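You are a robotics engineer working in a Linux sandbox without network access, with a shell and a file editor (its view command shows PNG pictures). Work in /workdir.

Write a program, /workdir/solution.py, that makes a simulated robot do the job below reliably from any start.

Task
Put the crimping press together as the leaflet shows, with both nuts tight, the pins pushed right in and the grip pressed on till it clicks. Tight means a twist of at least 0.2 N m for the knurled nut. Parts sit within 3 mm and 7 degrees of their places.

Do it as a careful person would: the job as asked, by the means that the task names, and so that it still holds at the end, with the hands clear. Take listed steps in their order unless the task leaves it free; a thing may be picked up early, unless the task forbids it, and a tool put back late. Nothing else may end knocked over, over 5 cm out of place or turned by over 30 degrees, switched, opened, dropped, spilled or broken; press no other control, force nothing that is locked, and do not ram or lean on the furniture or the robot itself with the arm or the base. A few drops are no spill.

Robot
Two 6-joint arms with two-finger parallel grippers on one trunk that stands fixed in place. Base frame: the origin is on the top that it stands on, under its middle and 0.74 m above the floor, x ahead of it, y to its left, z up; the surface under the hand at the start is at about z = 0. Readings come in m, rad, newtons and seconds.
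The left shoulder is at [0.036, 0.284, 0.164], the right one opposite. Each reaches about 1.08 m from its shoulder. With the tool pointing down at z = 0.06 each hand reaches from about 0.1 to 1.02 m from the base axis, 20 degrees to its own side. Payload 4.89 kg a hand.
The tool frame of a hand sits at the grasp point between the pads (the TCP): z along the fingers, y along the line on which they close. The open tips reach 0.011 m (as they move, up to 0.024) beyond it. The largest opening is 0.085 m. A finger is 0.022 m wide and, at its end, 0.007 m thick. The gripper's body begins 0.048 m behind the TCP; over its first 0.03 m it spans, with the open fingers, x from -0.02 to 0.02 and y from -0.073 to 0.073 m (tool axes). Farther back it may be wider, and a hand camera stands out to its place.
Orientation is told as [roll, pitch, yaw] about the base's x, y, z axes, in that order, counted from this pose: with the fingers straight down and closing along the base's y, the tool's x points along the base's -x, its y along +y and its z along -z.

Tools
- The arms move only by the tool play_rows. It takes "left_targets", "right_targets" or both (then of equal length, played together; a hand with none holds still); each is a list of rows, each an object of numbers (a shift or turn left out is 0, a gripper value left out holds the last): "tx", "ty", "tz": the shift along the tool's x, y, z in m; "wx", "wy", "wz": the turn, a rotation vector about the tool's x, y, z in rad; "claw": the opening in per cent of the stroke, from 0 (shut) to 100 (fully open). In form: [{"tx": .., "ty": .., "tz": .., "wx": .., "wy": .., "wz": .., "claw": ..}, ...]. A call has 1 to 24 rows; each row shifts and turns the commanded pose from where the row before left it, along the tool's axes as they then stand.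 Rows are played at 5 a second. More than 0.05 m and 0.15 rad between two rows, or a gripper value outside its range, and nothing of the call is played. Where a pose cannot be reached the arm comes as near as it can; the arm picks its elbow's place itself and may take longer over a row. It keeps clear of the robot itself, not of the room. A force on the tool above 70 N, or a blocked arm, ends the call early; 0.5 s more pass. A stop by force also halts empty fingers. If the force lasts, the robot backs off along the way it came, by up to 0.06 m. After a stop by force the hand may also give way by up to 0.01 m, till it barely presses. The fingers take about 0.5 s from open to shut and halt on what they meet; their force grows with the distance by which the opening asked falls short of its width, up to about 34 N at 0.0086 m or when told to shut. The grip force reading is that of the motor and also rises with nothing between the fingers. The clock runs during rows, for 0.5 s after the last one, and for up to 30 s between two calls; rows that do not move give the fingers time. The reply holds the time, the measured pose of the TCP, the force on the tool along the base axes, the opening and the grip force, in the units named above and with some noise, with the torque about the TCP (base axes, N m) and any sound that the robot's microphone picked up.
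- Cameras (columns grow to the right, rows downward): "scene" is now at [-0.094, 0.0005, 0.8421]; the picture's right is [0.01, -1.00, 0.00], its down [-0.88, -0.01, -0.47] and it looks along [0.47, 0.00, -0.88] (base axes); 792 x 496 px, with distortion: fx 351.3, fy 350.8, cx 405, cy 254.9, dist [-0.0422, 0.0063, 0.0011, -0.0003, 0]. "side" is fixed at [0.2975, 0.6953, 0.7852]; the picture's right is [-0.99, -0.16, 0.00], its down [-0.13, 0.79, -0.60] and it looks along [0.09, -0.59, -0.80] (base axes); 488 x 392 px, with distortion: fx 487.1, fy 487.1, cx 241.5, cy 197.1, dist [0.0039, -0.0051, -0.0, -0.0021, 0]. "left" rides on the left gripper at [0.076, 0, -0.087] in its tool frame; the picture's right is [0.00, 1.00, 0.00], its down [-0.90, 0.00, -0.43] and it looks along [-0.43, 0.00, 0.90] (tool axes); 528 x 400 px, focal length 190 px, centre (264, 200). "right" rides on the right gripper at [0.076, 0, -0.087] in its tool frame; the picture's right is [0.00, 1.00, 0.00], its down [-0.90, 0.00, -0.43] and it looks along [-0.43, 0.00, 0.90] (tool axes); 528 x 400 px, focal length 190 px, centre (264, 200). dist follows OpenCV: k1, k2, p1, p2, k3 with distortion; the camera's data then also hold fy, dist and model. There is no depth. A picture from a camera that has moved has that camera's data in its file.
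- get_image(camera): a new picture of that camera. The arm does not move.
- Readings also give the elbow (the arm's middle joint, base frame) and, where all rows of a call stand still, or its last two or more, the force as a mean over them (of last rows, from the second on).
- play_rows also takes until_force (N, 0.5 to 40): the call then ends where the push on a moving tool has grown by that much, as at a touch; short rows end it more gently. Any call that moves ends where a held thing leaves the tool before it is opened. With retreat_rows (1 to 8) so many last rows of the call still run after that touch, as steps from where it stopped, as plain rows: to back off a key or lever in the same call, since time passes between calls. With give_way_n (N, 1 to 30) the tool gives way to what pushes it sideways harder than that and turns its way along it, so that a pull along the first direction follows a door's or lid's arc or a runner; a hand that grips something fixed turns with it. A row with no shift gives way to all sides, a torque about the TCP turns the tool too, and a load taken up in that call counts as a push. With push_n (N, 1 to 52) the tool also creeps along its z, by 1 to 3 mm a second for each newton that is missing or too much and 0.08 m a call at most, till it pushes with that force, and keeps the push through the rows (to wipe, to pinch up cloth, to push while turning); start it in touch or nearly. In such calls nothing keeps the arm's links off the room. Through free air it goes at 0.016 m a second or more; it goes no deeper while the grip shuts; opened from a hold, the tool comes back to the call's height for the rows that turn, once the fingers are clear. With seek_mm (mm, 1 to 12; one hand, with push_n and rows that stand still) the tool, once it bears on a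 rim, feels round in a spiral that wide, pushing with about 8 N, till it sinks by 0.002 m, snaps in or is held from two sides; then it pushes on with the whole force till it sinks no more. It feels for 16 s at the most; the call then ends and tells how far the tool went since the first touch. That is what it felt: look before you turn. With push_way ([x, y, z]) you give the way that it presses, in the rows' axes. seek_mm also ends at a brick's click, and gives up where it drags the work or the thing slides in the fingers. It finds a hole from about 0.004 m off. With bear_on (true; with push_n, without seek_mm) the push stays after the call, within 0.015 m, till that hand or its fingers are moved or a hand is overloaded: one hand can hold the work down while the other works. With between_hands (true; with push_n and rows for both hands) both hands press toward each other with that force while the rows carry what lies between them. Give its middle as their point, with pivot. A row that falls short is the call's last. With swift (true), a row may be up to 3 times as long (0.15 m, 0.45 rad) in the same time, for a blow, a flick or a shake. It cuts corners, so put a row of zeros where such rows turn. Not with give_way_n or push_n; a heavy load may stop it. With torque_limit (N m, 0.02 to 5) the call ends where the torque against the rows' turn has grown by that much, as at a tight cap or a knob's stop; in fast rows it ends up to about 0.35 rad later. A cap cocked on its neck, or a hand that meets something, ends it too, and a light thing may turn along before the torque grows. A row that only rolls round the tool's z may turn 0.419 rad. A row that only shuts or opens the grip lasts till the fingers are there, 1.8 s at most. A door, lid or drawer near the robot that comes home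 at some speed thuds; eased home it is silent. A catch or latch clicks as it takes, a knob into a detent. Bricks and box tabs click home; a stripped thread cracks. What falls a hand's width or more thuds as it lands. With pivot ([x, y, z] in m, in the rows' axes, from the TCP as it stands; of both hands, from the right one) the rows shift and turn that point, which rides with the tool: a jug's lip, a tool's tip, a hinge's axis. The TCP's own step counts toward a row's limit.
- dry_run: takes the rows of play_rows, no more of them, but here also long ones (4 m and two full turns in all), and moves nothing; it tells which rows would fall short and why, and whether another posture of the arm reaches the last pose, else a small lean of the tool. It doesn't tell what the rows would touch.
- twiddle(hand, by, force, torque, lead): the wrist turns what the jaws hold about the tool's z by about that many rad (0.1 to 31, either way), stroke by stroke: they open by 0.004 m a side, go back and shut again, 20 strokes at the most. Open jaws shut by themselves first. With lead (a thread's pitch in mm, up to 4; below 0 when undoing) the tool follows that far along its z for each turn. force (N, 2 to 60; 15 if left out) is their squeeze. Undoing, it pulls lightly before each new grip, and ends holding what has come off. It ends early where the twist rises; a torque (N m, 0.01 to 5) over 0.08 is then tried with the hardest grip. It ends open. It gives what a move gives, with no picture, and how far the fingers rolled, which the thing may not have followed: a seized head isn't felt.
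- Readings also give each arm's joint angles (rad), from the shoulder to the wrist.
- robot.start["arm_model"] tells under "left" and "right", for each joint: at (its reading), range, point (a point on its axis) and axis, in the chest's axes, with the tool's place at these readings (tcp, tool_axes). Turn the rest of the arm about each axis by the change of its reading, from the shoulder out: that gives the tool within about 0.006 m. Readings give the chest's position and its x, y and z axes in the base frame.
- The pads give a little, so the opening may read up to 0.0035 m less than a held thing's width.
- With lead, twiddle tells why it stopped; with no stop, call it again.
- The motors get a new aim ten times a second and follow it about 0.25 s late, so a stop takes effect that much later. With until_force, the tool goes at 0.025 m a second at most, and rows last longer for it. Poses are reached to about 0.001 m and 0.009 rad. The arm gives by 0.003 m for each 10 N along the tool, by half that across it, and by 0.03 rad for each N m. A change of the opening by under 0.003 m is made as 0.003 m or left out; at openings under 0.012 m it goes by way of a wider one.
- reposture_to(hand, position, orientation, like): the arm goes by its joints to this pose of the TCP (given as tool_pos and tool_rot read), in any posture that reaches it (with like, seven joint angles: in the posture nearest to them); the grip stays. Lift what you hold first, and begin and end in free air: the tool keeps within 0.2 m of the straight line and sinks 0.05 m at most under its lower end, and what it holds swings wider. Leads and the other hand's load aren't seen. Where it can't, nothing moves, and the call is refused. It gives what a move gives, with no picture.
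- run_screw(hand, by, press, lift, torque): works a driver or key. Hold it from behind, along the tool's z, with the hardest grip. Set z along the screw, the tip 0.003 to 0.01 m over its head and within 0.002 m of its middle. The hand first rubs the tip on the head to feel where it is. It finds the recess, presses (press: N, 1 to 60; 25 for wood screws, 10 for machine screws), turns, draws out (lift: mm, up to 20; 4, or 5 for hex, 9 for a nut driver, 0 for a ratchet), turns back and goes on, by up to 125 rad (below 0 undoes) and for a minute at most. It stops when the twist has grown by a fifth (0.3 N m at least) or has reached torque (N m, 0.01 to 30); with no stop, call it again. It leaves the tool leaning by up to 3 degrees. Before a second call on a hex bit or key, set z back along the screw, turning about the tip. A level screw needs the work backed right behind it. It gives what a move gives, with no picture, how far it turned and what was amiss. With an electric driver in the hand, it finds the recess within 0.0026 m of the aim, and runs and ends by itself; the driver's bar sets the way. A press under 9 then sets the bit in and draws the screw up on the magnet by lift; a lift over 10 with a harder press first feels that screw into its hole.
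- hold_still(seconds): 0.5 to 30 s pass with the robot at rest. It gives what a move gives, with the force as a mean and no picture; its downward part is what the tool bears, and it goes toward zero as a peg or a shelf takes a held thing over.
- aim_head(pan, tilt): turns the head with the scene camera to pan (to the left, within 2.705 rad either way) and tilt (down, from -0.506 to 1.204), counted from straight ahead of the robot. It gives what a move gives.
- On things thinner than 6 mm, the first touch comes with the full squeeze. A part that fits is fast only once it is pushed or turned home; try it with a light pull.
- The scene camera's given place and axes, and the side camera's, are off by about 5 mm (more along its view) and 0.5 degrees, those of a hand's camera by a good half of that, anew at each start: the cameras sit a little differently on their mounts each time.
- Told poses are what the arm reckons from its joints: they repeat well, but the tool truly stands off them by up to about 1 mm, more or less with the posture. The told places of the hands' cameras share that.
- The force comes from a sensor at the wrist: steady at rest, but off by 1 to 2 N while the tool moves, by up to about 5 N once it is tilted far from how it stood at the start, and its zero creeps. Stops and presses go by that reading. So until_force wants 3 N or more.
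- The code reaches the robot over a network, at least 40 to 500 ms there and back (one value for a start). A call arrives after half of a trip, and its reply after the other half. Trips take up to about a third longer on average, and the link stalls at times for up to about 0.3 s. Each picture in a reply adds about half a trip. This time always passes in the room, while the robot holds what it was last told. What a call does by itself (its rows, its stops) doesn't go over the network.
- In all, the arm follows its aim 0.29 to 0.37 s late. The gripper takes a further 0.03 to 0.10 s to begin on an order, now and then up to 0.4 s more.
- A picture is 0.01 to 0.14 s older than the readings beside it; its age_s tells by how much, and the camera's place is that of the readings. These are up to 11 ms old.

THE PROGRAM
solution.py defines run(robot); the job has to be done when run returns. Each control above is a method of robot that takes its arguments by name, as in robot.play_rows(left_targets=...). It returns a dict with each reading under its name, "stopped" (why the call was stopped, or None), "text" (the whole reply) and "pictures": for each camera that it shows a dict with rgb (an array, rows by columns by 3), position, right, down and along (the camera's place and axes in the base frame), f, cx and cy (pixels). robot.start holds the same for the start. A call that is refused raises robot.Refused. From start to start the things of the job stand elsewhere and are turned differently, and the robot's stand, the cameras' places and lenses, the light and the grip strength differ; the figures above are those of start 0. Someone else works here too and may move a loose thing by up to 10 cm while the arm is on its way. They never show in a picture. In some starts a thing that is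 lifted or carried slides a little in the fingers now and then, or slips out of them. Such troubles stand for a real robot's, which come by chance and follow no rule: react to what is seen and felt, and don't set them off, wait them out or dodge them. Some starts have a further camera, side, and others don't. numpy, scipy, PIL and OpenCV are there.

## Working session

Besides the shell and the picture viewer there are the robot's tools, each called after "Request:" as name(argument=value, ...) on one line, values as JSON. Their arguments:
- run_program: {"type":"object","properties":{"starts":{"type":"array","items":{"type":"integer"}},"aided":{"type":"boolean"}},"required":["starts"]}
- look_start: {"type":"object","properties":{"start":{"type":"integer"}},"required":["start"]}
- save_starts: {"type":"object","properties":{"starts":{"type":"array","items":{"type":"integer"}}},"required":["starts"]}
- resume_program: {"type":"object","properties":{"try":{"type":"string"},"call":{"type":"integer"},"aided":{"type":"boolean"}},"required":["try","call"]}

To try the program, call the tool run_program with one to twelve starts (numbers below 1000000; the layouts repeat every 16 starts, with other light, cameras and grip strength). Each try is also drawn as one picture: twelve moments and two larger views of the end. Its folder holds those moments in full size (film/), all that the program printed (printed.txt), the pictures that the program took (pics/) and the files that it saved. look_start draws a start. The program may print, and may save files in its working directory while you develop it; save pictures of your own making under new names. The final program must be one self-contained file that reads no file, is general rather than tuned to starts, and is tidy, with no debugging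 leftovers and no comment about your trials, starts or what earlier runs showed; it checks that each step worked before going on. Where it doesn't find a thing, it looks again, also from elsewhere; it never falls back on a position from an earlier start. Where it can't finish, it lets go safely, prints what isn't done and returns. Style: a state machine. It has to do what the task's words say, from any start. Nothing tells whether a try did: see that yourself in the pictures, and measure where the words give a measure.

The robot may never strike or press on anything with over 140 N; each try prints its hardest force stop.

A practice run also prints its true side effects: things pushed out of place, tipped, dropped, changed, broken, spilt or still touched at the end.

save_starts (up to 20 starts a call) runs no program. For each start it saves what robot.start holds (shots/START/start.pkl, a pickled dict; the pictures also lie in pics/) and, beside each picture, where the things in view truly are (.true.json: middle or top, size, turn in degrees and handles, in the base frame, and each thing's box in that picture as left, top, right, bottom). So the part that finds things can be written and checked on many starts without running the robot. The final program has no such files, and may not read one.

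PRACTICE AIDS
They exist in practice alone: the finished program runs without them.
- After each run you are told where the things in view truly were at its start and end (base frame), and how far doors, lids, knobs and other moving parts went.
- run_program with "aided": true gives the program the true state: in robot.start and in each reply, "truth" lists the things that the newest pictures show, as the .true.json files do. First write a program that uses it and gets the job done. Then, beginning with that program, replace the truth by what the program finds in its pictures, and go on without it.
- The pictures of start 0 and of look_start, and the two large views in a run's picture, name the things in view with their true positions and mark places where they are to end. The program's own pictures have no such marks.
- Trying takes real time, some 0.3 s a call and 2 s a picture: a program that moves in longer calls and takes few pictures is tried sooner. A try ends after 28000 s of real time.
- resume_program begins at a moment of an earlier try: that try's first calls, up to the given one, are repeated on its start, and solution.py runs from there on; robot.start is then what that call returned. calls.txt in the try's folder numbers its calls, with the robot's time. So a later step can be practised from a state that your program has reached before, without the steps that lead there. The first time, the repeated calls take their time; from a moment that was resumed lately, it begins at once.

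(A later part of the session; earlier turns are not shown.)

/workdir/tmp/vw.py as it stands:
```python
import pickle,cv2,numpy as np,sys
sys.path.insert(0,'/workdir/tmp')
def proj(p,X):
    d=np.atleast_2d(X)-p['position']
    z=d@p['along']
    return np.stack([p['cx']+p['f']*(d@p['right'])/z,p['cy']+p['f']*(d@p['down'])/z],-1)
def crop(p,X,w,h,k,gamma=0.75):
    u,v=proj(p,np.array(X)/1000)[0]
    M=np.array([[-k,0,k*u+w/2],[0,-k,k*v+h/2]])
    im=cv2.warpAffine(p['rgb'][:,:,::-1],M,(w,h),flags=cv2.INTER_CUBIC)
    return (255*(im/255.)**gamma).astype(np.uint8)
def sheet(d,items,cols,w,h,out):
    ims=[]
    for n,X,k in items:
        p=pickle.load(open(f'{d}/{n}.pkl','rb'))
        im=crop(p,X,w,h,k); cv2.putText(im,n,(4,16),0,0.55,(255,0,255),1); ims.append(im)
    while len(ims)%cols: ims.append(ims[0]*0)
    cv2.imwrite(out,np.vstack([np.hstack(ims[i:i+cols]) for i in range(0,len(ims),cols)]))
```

View /workdir/tmp/a.png

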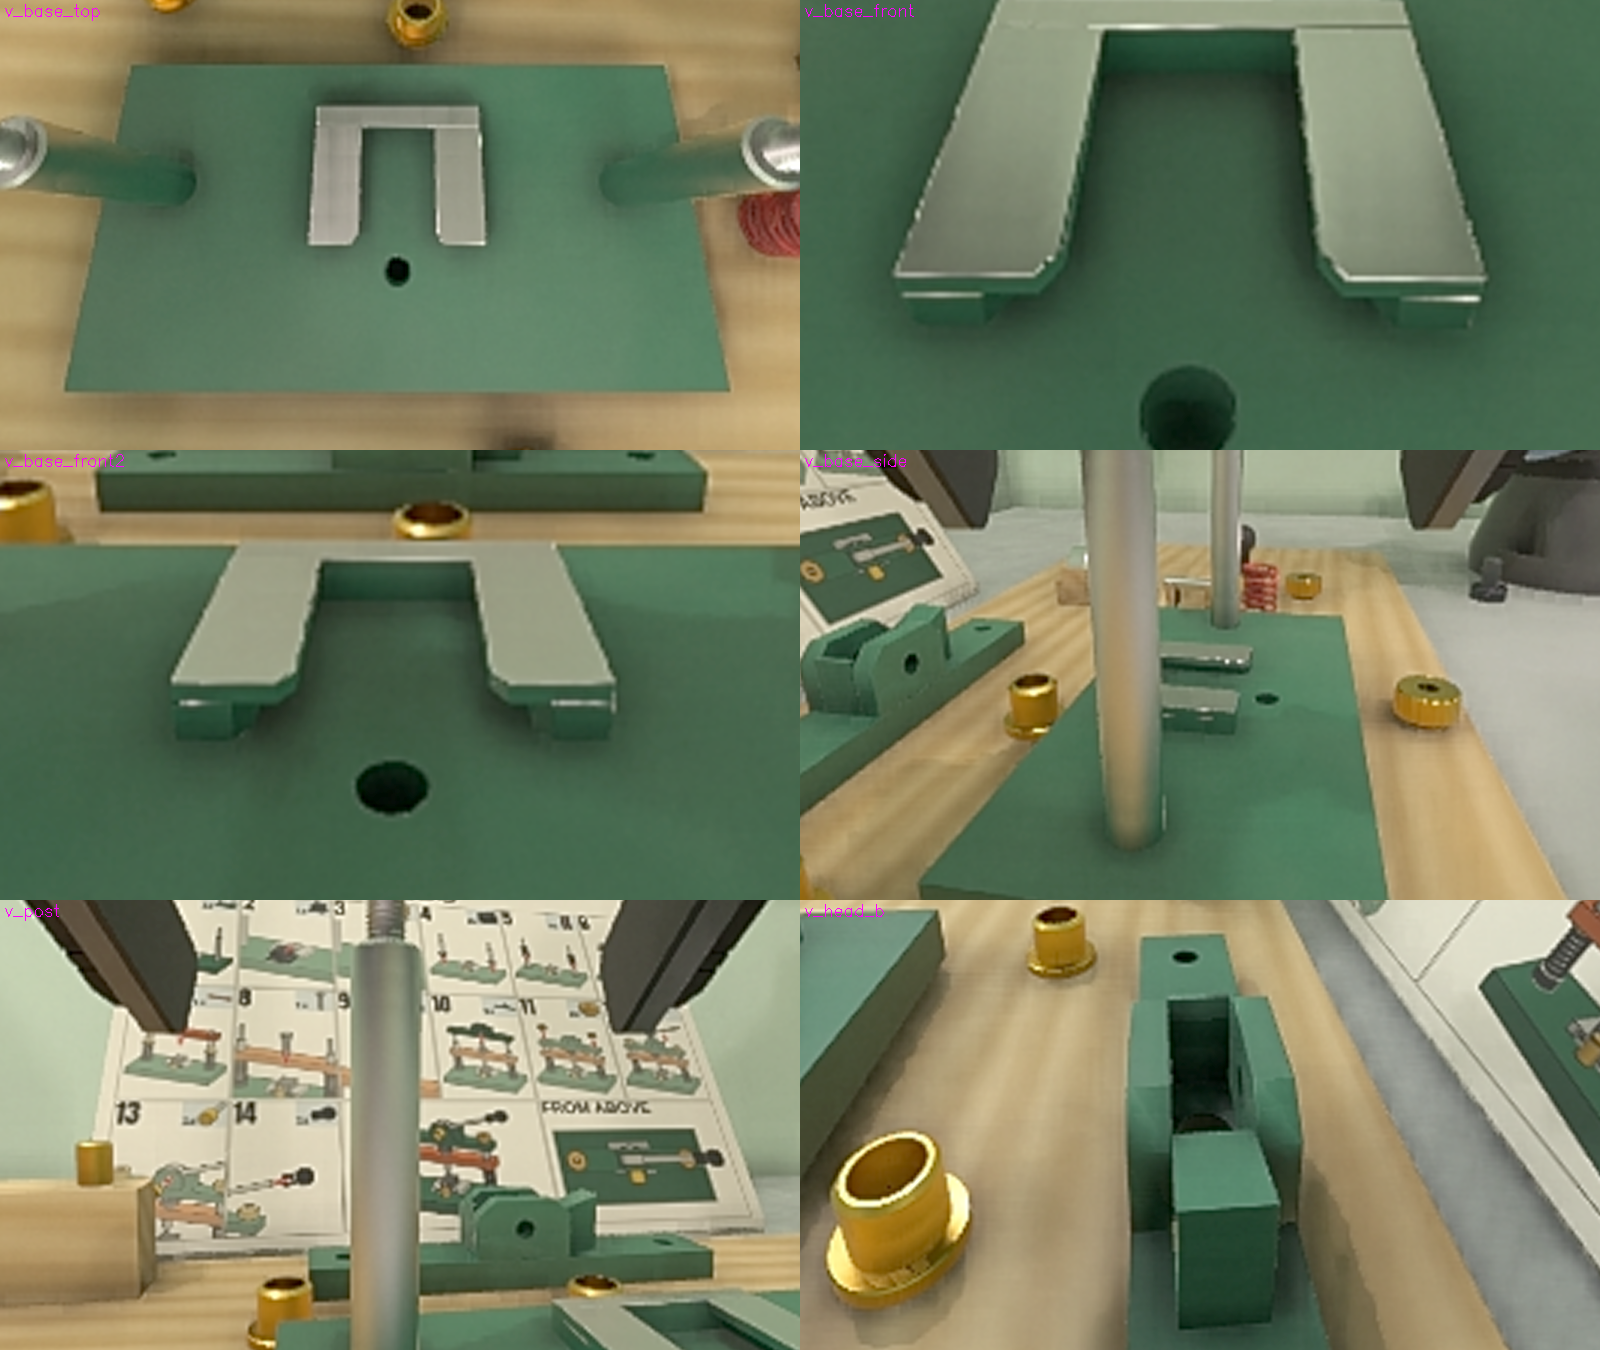

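View /workdir/tmp/b.png

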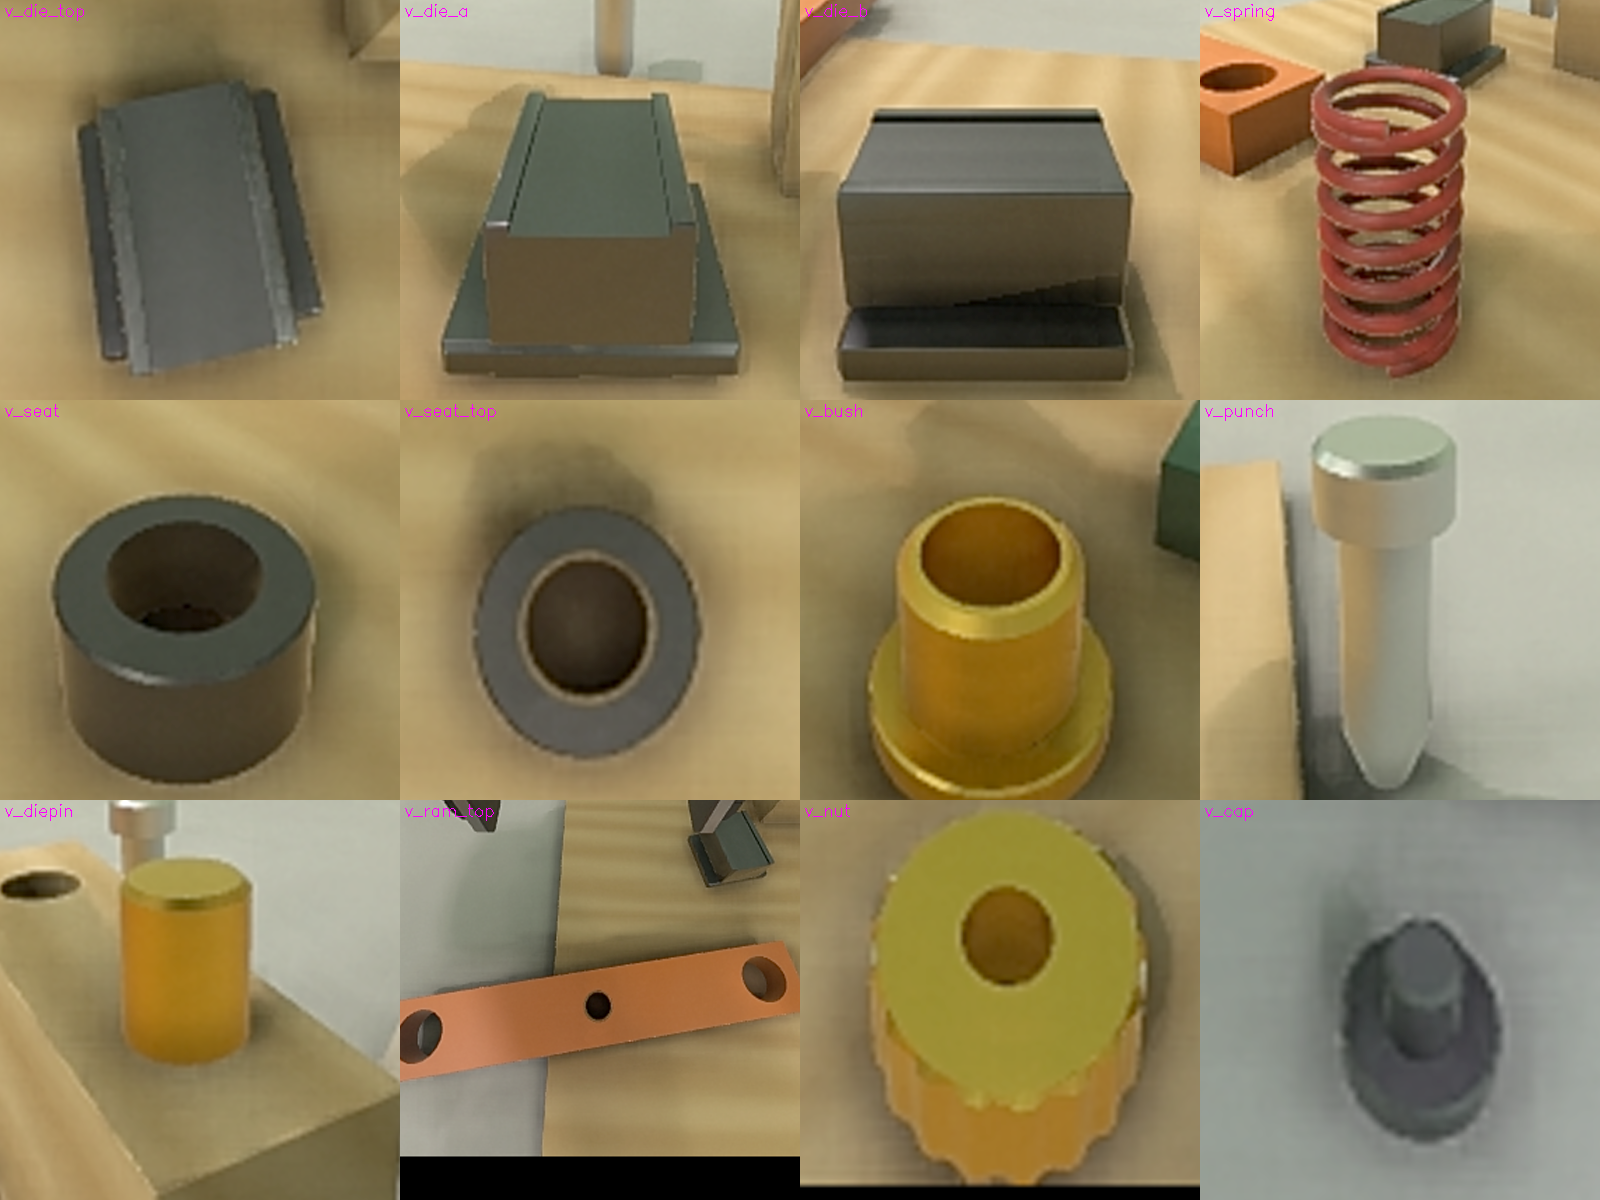

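View /workdir/tmp/c.png

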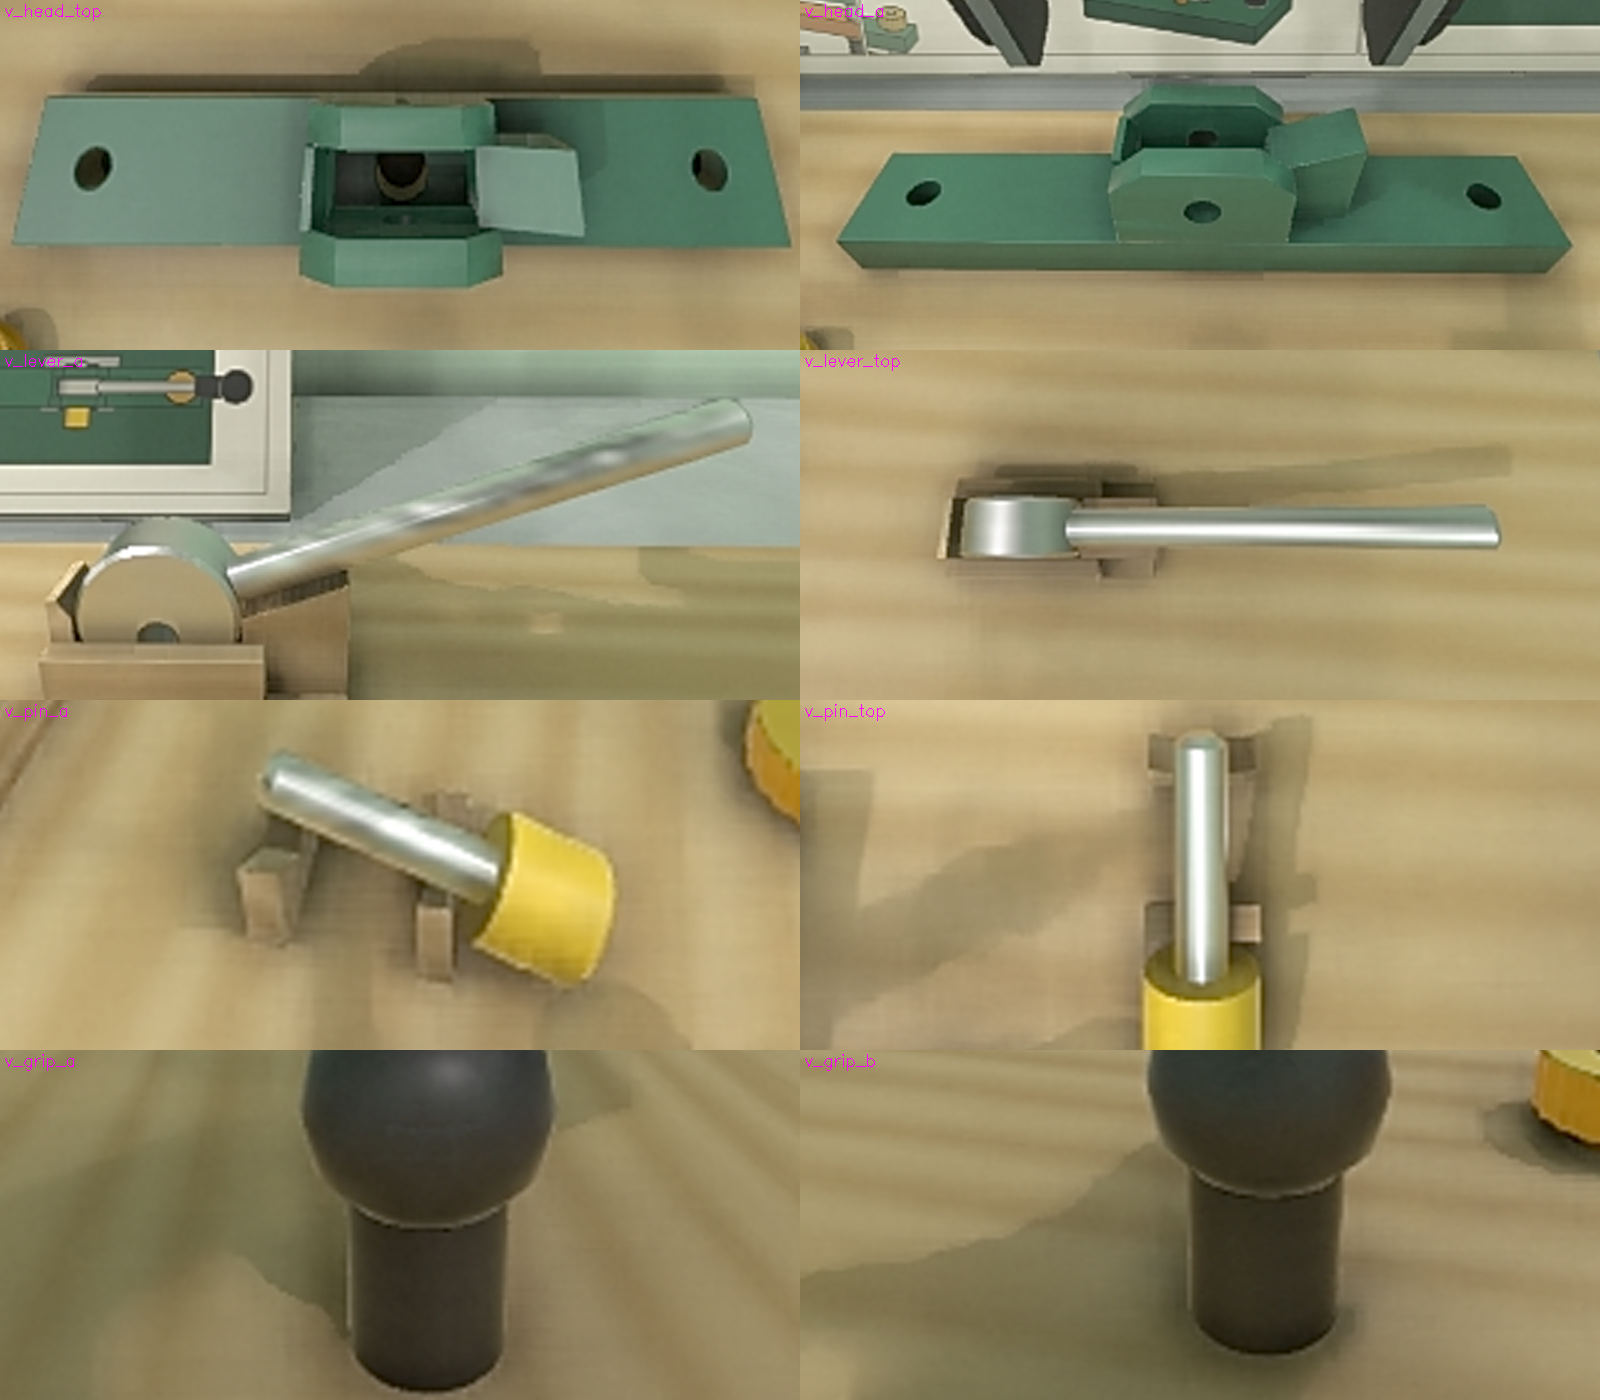

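```bash
cd /workdir; cat >> tmp/vw.py <<'EOF'
def rect(p,o,eu,ev,ur,vr,k,grid=5,gamma=0.75):
    """warp picture on plane o+u*eu+v*ev (mm); u to the right, v up"""
    us=np.arange(ur[0],ur[1],1/k); vs=np.arange(vr[1],vr[0],-1/k)
    U,V=np.meshgrid(us,vs)
    X=(np.array(o,float)+U[...,None]*np.array(eu,float)+V[...,None]*np.array(ev,float))/1000
    uv=proj(p,X.reshape(-1,3)).reshape(*U.shape,2).astype(np.float32)
    im=cv2.remap(np.ascontiguousarray(p['rgb'][:,:,::-1]),uv[...,0],uv[...,1],cv2.INTER_CUBIC)
    im=(255*(im/255.)**gamma).astype(np.uint8)
    for u in range(int(np.ceil(ur[0]/grid)*grid),int(ur[1]),grid):
        for v in range(int(np.ceil(vr[0]/grid)*grid),int(vr[1]),grid):
            cv2.circle(im,(int(round((u-ur[0])*k)),int(round((vr[1]-v)*k))),1,(255,0,255) if u%(2*grid) or v%(2*grid) else (255,255,0),-1)
    for u in range(int(np.ceil(ur[0]/grid/2)*grid*2),int(ur[1]),2*grid): cv2.putText(im,str(u),(int((u-ur[0])*k)-8,12),0,0.4,(255,255,255),1)
    for v in range(int(np.ceil(vr[0]/grid/2)*grid*2),int(vr[1]),2*grid): cv2.putText(im,str(v),(0,int((vr[1]-v)*k)+4),0,0.4,(255,255,255),1)
    return im
def L(d,n): return pickle.load(open(f'{d}/{n}.pkl','rb'))
def tile(ims,out,W=1600):
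    x=y=h=0;pos=[]
    for im in ims:
        if x+im.shape[1]>W: x=0;y+=h;h=0
        pos.append((x,y));x+=im.shape[1];h=max(h,im.shape[0])
    c=np.zeros((y+h,max(p[0]+im.shape[1] for p,im in zip(pos,ims)),3),np.uint8)
    for (x,y),im in zip(pos,ims): c[y:y+im.shape[0],x:x+im.shape[1]]=im
    cv2.imwrite(out,c)
EOF
python3 -c "
import sys; sys.path.insert(0,'tmp')
from vw import *
d='runs/003_start2'
a=rect(L(d,'v_base_top'),(320,-65,29),(0,-1,0),(1,0,0),(-115,115),(-80,50),4,5)
b=rect(L(d,'v_base_side'),(320,10,0),(-1,0,0),(0,0,1),(-30,30),(0,180),4,5)
c=rect(L(d,'v_post'),(320,10,0),(0,-1,0),(0,0,1),(-30,30),(0,180),4,5)
e=rect(L(d,'v_base_front2'),(302,-65,0),(0,-1,0),(0,0,1),(-40,40),(20,50),8,5)
f=rect(L(d,'v_head_a'),(434.5,-65,0),(0,-1,0),(0,0,1),(-100,100),(0,70),4.5,5)
tile([a,b,c,e,f],'tmp/a.png')
"
```

```text
(no output)
```

View /workdir/tmp/a.png

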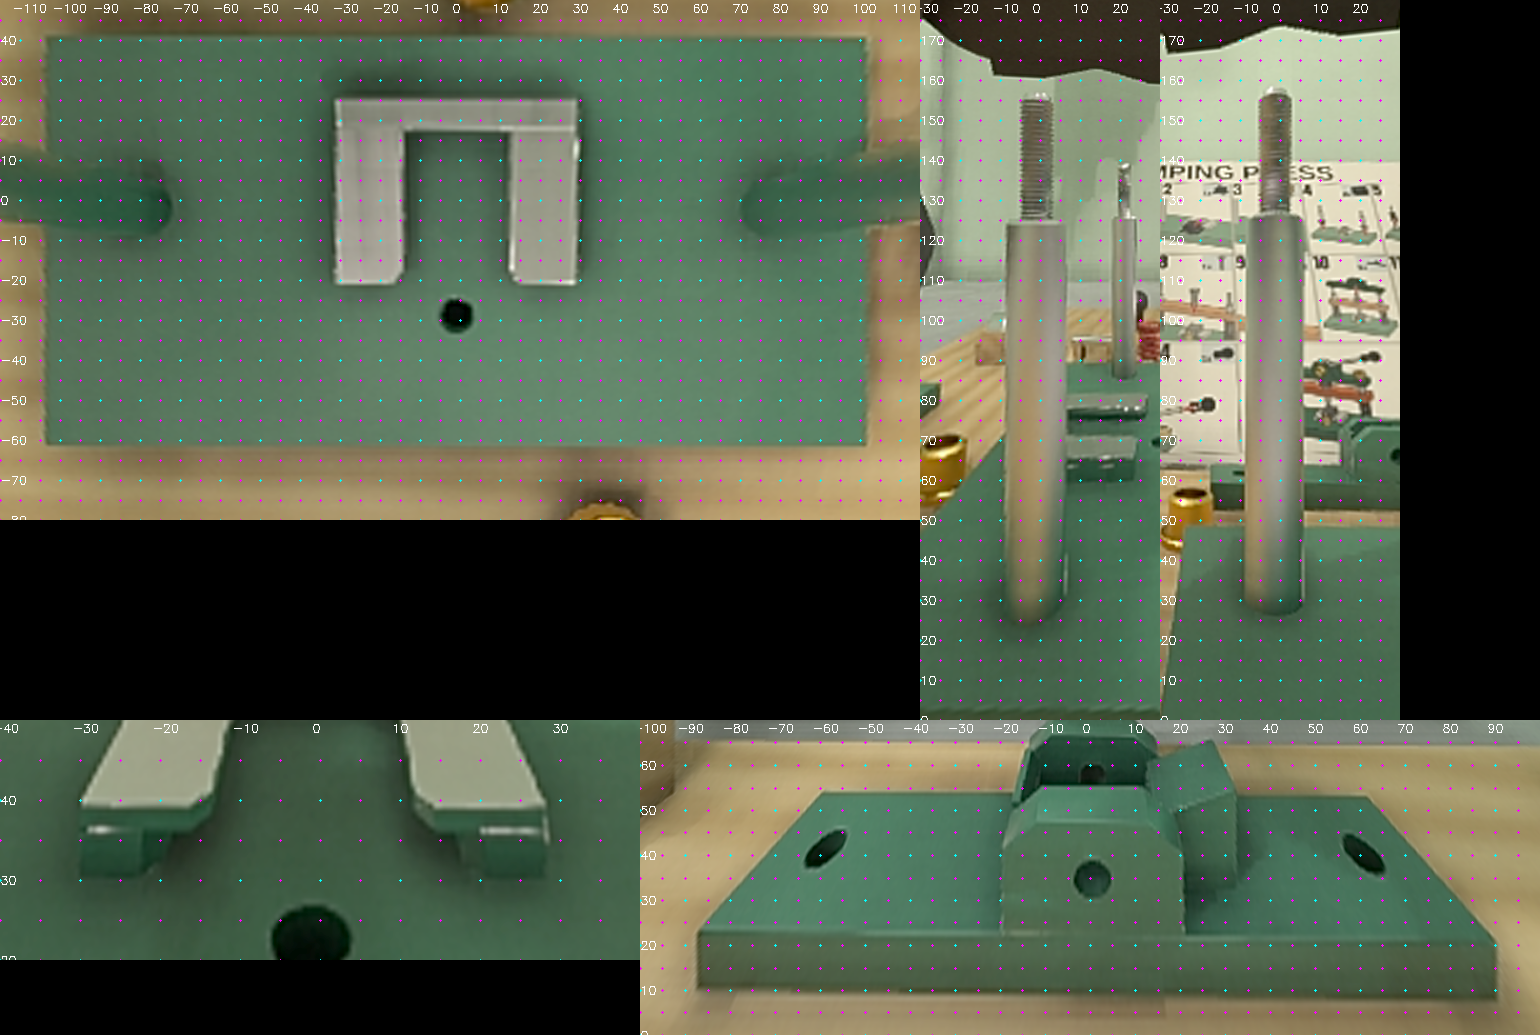

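```bash
cd /workdir; mkdir -p src; cat > src/00_head.py <<'EOF'
"""Assemble the crimping press.  Lengths are in mm, angles in rad, forces in N."""
import itertools

import cv2
import numpy as np
from scipy.spatial import ConvexHull
from scipy.spatial.transform import Rotation

X, Y, Z = np.eye(3)
DEG = np.pi / 180


# ---------------------------------------------------------------- poses (4 x 4 matrices)

def unit(v):
    return np.asarray(v, float) / np.linalg.norm(v)


def pose(position=(0, 0, 0), axes=None):
    T = np.eye(4)
    T[:3, 3] = position
    if axes is not None:
        T[:3, :3] = axes
    return T


def shift(x=0.0, y=0.0, z=0.0):
    return pose((x, y, z))


def turn(vector):
    return pose(axes=Rotation.from_rotvec(vector).as_matrix())


def turn_of(T):
    return Rotation.from_matrix(T[:3, :3]).as_rotvec()


def inverse(T):
    return pose(-T[:3, :3].T @ T[:3, 3], T[:3, :3].T)


def apply(T, points):
    return np.asarray(points, float) @ T[:3, :3].T + T[:3, 3]


def angle(a, b):
    return np.arctan2(np.linalg.norm(np.cross(a, b)), np.dot(a, b))


def swing(a, b):
    """The least turn that takes direction a to direction b."""
    axis = np.cross(a, b)
    if np.linalg.norm(axis) < 1e-9:
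        axis = np.cross(a, X if abs(unit(a)[0]) < 0.9 else Y)
    return turn(unit(axis) * angle(a, b))


def turned_in_place(T, rotation):
    return pose(T[:3, 3], rotation[:3, :3] @ T[:3, :3])


def heading(v):
    return np.arctan2(v[1], v[0])


def wrap(a):
    return (a + np.pi) % (2 * np.pi) - np.pi


def distance(A, B):
    return np.linalg.norm(A[:3, 3] - B[:3, 3])
EOF
cat > src/10_shape.py <<'EOF'


# ---------------------------------------------------------------- shapes

def box(xs, ys, zs):
    return np.array(list(itertools.product(xs, ys, zs)), float)


def lathe(profile, at=np.eye(4), sides=28):
    """Corners of a convex solid of revolution about z, from (radius, z) pairs."""
    a = np.arange(sides) * 2 * np.pi / sides
    return apply(at, [(1.003 * r * np.cos(t), 1.003 * r * np.sin(t), z) for r, z in profile for t in a])


def rod(radius, z0, z1, at=np.eye(4)):
    return lathe([(radius, z0), (radius, z1)], at)


def slab(outline, axis, ends):
    """Corners of a convex outline drawn out along one axis."""
    return np.array([np.insert(np.array(p, float), axis, e) for p in outline for e in ends])


class Shape:
    """Convex pieces and rims of holes, with sample points on the edges that a camera can see."""

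    def __init__(self, pieces, rims=(), spacing=2.0):
        self.pieces = pieces
        self.corners = np.vstack(pieces)
        self.middle = (self.corners.min(0) + self.corners.max(0)) / 2
        self.radius = np.linalg.norm(self.corners - self.middle, axis=1).max()
        self.planes = []
        samples = []
        for corners in pieces:
            hull = ConvexHull(corners)
            self.planes.append(np.unique(hull.equations.round(4), axis=0))
            normals = hull.equations[:, :3]
            for i, j in zip(*np.nonzero(hull.neighbors > np.arange(len(normals))[:, None])):
                n1, n2 = normals[i], normals[hull.neighbors[i, j]]
                if n1 @ n2 > 0.9999:
                    continue
                a, b = corners[np.delete(hull.simplices[i], j)]
                length = np.linalg.norm(b - a)
                count = max(1, round(length / spacing))
                samples += [(*(a + (b - a) * (k + 0.5) / count), *(b - a) / length, *n1, *n2,
                             n1 @ n2 < 0.95, length / count) for k in range(count)]
        for centre, normal, radius in rims:
            frame = pose(centre) @ swing(Z, normal)
            count = max(16, round(2 * np.pi * radius / spacing))
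            for a in np.arange(count) * 2 * np.pi / count:
                out = frame[:3, :2] @ (np.cos(a), np.sin(a))
                samples.append((*(centre + radius * out), *np.cross(normal, out), *normal, *normal,
                                True, 2 * np.pi * radius / count))
        table = np.array(samples, float)
        self.points, self.tangents, self.n1, self.n2 = (table[:, k:k + 3] for k in (0, 3, 6, 9))
        self.sharp, self.lengths = table[:, 12] > 0, table[:, 13]

    def hides(self, points, eye, grow=-0.3):
        """Which points lie behind the shape as seen from the eye (all in the shape's frame)."""
        hidden = np.zeros(len(points), bool)
        for planes in self.planes:
            start = points @ planes[:, :3].T + planes[:, 3] - grow
            end = planes[:, :3] @ eye + planes[:, 3] - grow
            with np.errstate(divide='ignore', invalid='ignore'):
                cross = start / (start - end)
            enter = np.where(start > 0, np.where(end > 0, 2.0, cross), 0.0).max(1)
            leave = np.where((start <= 0) & (end > 0), cross, 1.0).min(1)
            hidden |= enter < leave
        return hidden

    def contour(self, eye):
        """Points, tangents and lengths of the visible edges, and which of them are outline."""
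        sight = eye - self.points
        sight /= np.linalg.norm(sight, axis=1)[:, None]
        f1, f2 = (sight * self.n1).sum(1), (sight * self.n2).sum(1)
        outline = f1 * f2 < 0
        keep = np.nonzero(outline | self.sharp & (np.minimum(f1, f2) > 0.15))[0]
        keep = keep[~self.hides(self.points[keep], eye)]
        tangents = np.where(self.sharp[keep, None], self.tangents[keep],
                            np.cross(self.n1[keep] + self.n2[keep], sight[keep]))
        return self.points[keep], tangents, self.lengths[keep], outline[keep]

    def gap(self, points):
        """Distance of points from the shape, below 0 inside (a little short near its corners)."""
        return np.min([(points @ p[:, :3].T + p[:, 3]).max(1) for p in self.planes], axis=0)
EOF
cat > dev/bundle.py <<'EOF'
"""dev only: fit shape parameters, poses and camera mounts to pictures"""
import pickle, sys
exec(open('/workdir/src/00_head.py').read()); exec(open('/workdir/src/10_shape.py').read())
from scipy.spatial import cKDTree
class V:
    def __init__(s,p,cam):
        s.rgb=p['rgb']; s.cam=cam
        R=np.stack([p['right'],p['down'],p['along']],1); R=Rotation.from_matrix(R).as_matrix()
        s.told=pose(np.array(p['position'])*1000,R)
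        g=cv2.GaussianBlur(np.sqrt(s.rgb.astype(np.float32)/255),(0,0),0.6)
        s.gx=cv2.Sobel(g,-1,1,0)/8; s.gy=cv2.Sobel(g,-1,0,1)/8
    def T(s,P): 
        m=[P.get(f'{s.cam}{k}',0) for k in ('x','y','z','a','b','c')]
        return s.told@shift(*m[:3])@turn(np.array(m[3:])/100)
def prj(C,pts):
    q=apply(inverse(C),pts); return np.array([264-PP,200-PP])+190*q[:,:2]/q[:,2:]
PP=0.0
def cont(shape,T,C):
    Cl=inverse(T)@C
    p,t,l,o=shape.contour(Cl[:3,3])
    u=prj(Cl,p); d=prj(Cl,p+0.01*t)-u; d/=np.linalg.norm(d,axis=1)[:,None]+1e-12
    n=np.stack([-d[:,1],d[:,0]],1)
    ok=(u[:,0]>3)&(u[:,0]<524)&(u[:,1]>3)&(u[:,1]<396)&(apply(inverse(Cl),p)[:,2]>10)
    return u[ok],n[ok],l[ok]
def search(v,u,n,reach):
    s=np.arange(-reach,reach+.01,0.25)
    q=(u[:,None]+s[None,:,None]*n[:,None]).astype(np.float32)
    gx=cv2.remap(v.gx,q[...,0],q[...,1],cv2.INTER_CUBIC); gy=cv2.remap(v.gy,q[...,0],q[...,1],cv2.INTER_CUBIC)
    m=np.linalg.norm(gx*n[:,None,:1]+gy*n[:,None,1:],axis=2)
    pk=(m[:,1:-1]>=m[:,:-2])&(m[:,1:-1]>m[:,2:])
    sc=np.where(pk,m[:,1:-1]*np.exp(-0.5*(s[1:-1]/(0.6*reach))**2),0)
    k=sc.argmax(1); i=np.arange(len(u)); ok=sc[i,k]>0.012
    return (u+s[k+1][:,None]*n)[ok],n[ok],np.minimum(1,sc[i,k]/0.04)[ok],ok
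def bundle(items,P,free,reaches=(5,3,2,2,1.5,1.5),verbose=True):
    """items: list of (build(P)->shape, posefn(P)->T, [views]); free: {name: sigma}"""
    P=dict(P); P0=dict(P); names=list(free)
    for k in names: P.setdefault(k,0.); P0.setdefault(k,0.)
    for reach in reaches:
        J=[];r=[];W=[]
        for build,pf,views in items:
            class Rec(dict):
                used=set()
                def __getitem__(s,k): s.used.add(k); return dict.__getitem__(s,k)
            rp=Rec(P); rp.used=set(); sh=build(rp)
            shs={k:build({**P,k:P[k]+0.05}) for k in names if k in rp.used}
            for v in views:
                u,n,l=cont(sh,pf(P),v.T(P))
                if len(u)<3: continue
                q,n2,w,ok=search(v,u,n,reach); u0=u[ok]; w=w*np.minimum(l[ok],2)/2
                r0=((u0-q)*n2).sum(1); Jv=np.zeros((len(q),len(names)))
                for j,k in enumerate(names):
                    Q={**P,k:P[k]+0.05}
                    if k not in shs and np.allclose(pf(Q),pf(P),rtol=0,atol=1e-9) and not k.startswith(v.cam): continue
                    u1,n1,_=cont(shs.get(k,sh),pf(Q),v.T(Q))
                    f=lambda a,b:np.c_[a,3*(b[:,0]**2-b[:,1]**2),6*b[:,0]*b[:,1]]
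                    d,i=cKDTree(f(u1,n1)).query(f(u0,n2))
                    dd=((u1[i]-u0)*n2).sum(1)/0.05
                    Jv[:,j]=np.where(d<0.6,dd,0)
                J.append(Jv);r.append(r0);W.append(w)
        J=np.vstack(J);r=np.concatenate(r);W=np.concatenate(W)
        pr=np.array([1/free[k]**2 for k in names]); off=np.array([P[k]-P0[k] for k in names]); d=np.zeros(len(names))
        for it in range(8):
            e=r+J@d; w=W/(1+(e/(0.2*reach))**2)/0.5**2
            H=J.T@(J*w[:,None])+np.diag(pr); d=-np.linalg.solve(H,J.T@(w*r)+pr*off)
        for k,x in zip(names,d): P[k]+=x
    if verbose:
        sd=np.sqrt(np.diag(np.linalg.inv(H)))
        print('med|e| %.2f n %d'%(np.median(abs(e)),len(e)),' '.join(f'{k}={P[k]:.2f}({s:.2f})' for k,s in zip(names,sd)))
    return P
def draw(v,shape,T,P,k,w,h,label='',centre=None):
    C=v.T(P); u,n,l=cont(shape,T,C); c=prj(C,apply(T,[shape.middle if centre is None else centre]))[0]
    M=np.array([[-k,0,k*c[0]+w/2],[0,-k,k*c[1]+h/2]])
    im=cv2.warpAffine(np.ascontiguousarray(v.rgb[:,:,::-1]),M,(w,h),flags=cv2.INTER_CUBIC); im=(255*(im/255.)**0.75).astype(np.uint8)
    for a in u@M[:,:2].T+M[:,2]: cv2.circle(im,tuple(np.round(a*4).astype(int)),4,(255,0,255),-1,cv2.LINE_AA,2)
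    cv2.putText(im,label,(4,14),0,0.5,(0,0,255),1)
    return im
sys.path.insert(0,'/workdir/tmp')
from vw import tile,L
def pf(n): return lambda P: shift(P[n+'x'],P[n+'y'],P[n+'z'])@turn(Z*P.get(n+'w',0)*DEG)@turn(np.array([P.get(n+'u',0),P.get(n+'v',0),0])*DEG)
def MOUNT(c): return {c+k:(3 if k in 'xyz' else 0.6) for k in 'xyzabc'}
EOF
cat > dev/m1.py <<'EOF'
exec(open('/workdir/dev/bundle.py').read())
d='/workdir/runs/003_start2'
vl=lambda *ns:[V(L(d,'v_'+n),'L') for n in ns]
vr=lambda *ns:[V(L(d,'v_'+n),'R') for n in ns]
def base(P):
    ps=[box((P['x0'],P['x1']),(-P['hw'],P['hw']),(-P['th'],0))]
    for s in (1,-1):
        at=shift(0,s*P['py'],0)
        ps+=[rod(P['pr'],0,P['sh'],at),rod(4,P['sh'],P['top'],at)]
        ps+=[slab([(P['g0'],s*P['gw']),(P['g1'],s*P['gw']),(P['g1'],s*P['gi']),(P['g0']+3,s*P['gi']),(P['g0'],s*(P['gi']+2))],2,(P['gl'],P['gh']))]
        ps+=[slab([(P['g0'],s*P['gw']),(P['g1'],s*P['gw']),(P['g1'],s*P['gj']),(P['g0']+3,s*P['gj']),(P['g0'],s*(P['gj']+2))],2,(0,P['gl']))]
    ps+=[box((P['g1'],P['g2']),(-P['gw'],P['gw']),(0,P['gh']))]
    return Shape(ps,[(np.array([P['hx'],0,0]),Z,P['hr'])],spacing=2.5)
P=dict(x0=-60,x1=40,hw=100,th=20,py=76,pr=7,sh=96,top=127,g0=-18,g1=18.5,g2=26,gw=29,gi=13,gj=18.5,gl=6,gh=9,hx=-27,hr=4.2,Bx=320,By=-64,Bz=30,Bw=0)
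views=vl('base_top','base_front','base_front2','base_side','post','bush')
P=bundle([(base,pf('B'),views)],P,{**MOUNT('L'),'Bx':3,'By':3,'Bz':3,'Bw':1},reaches=(8,6,4,3))
P=bundle([(base,pf('B'),views)],P,{**MOUNT('L'),'Bx':3,'By':3,'Bz':3,'Bw':1,**{k:2 for k in 'x0 x1 hw th py pr sh top g0 g1 g2 gw gi gj gl gh hx hr'.split()}})
pickle.dump(P,open('/workdir/tmp/P1.pkl','wb'))
sh=base(P)
tile([draw(v,sh,pf('B')(P),P,k,800,450,centre=c) for v,k,c in zip(views,(2.5,4,4,2.3,2),((0,0,0),(-10,0,0),(-10,0,0),(0,76,60),(0,76,60)))],'/workdir/tmp/a.png')
EOF
time python3 dev/m1.py
```

```text
med|e| 0.73 n 3006 Lx=-0.33(0.06) Ly=2.30(0.07) Lz=1.80(0.03) La=0.18(0.03) Lb=0.14(0.03) Lc=-0.71(0.02) Bx=320.65(0.03) By=-64.85(0.04) Bz=34.48(0.04) Bw=0.20(0.02)
med|e| 0.24 n 3135 Lx=-0.77(0.06) Ly=-0.50(0.03) Lz=3.43(0.05) La=-0.17(0.02) Lb=-0.24(0.03) Lc=-0.04(0.02) Bx=318.98(0.03) By=-65.26(0.04) Bz=31.98(0.03) Bw=-0.21(0.02) x0=-57.70(0.03) x1=41.67(0.05) hw=99.60(0.04) th=19.73(0.05) py=75.80(0.04) pr=6.92(0.01) sh=94.37(0.09) top=125.08(0.13) g0=-17.85(0.05) g1=18.09(0.08) g2=25.11(0.09) gw=28.00(0.03) gi=12.47(0.03) gj=18.44(0.08) gl=8.50(0.05) gh=8.52(0.04) hx=-25.81(0.06) hr=4.20(0.05)
real	0m17.453s
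user	0m17.006s
sys	0m1.199s
```

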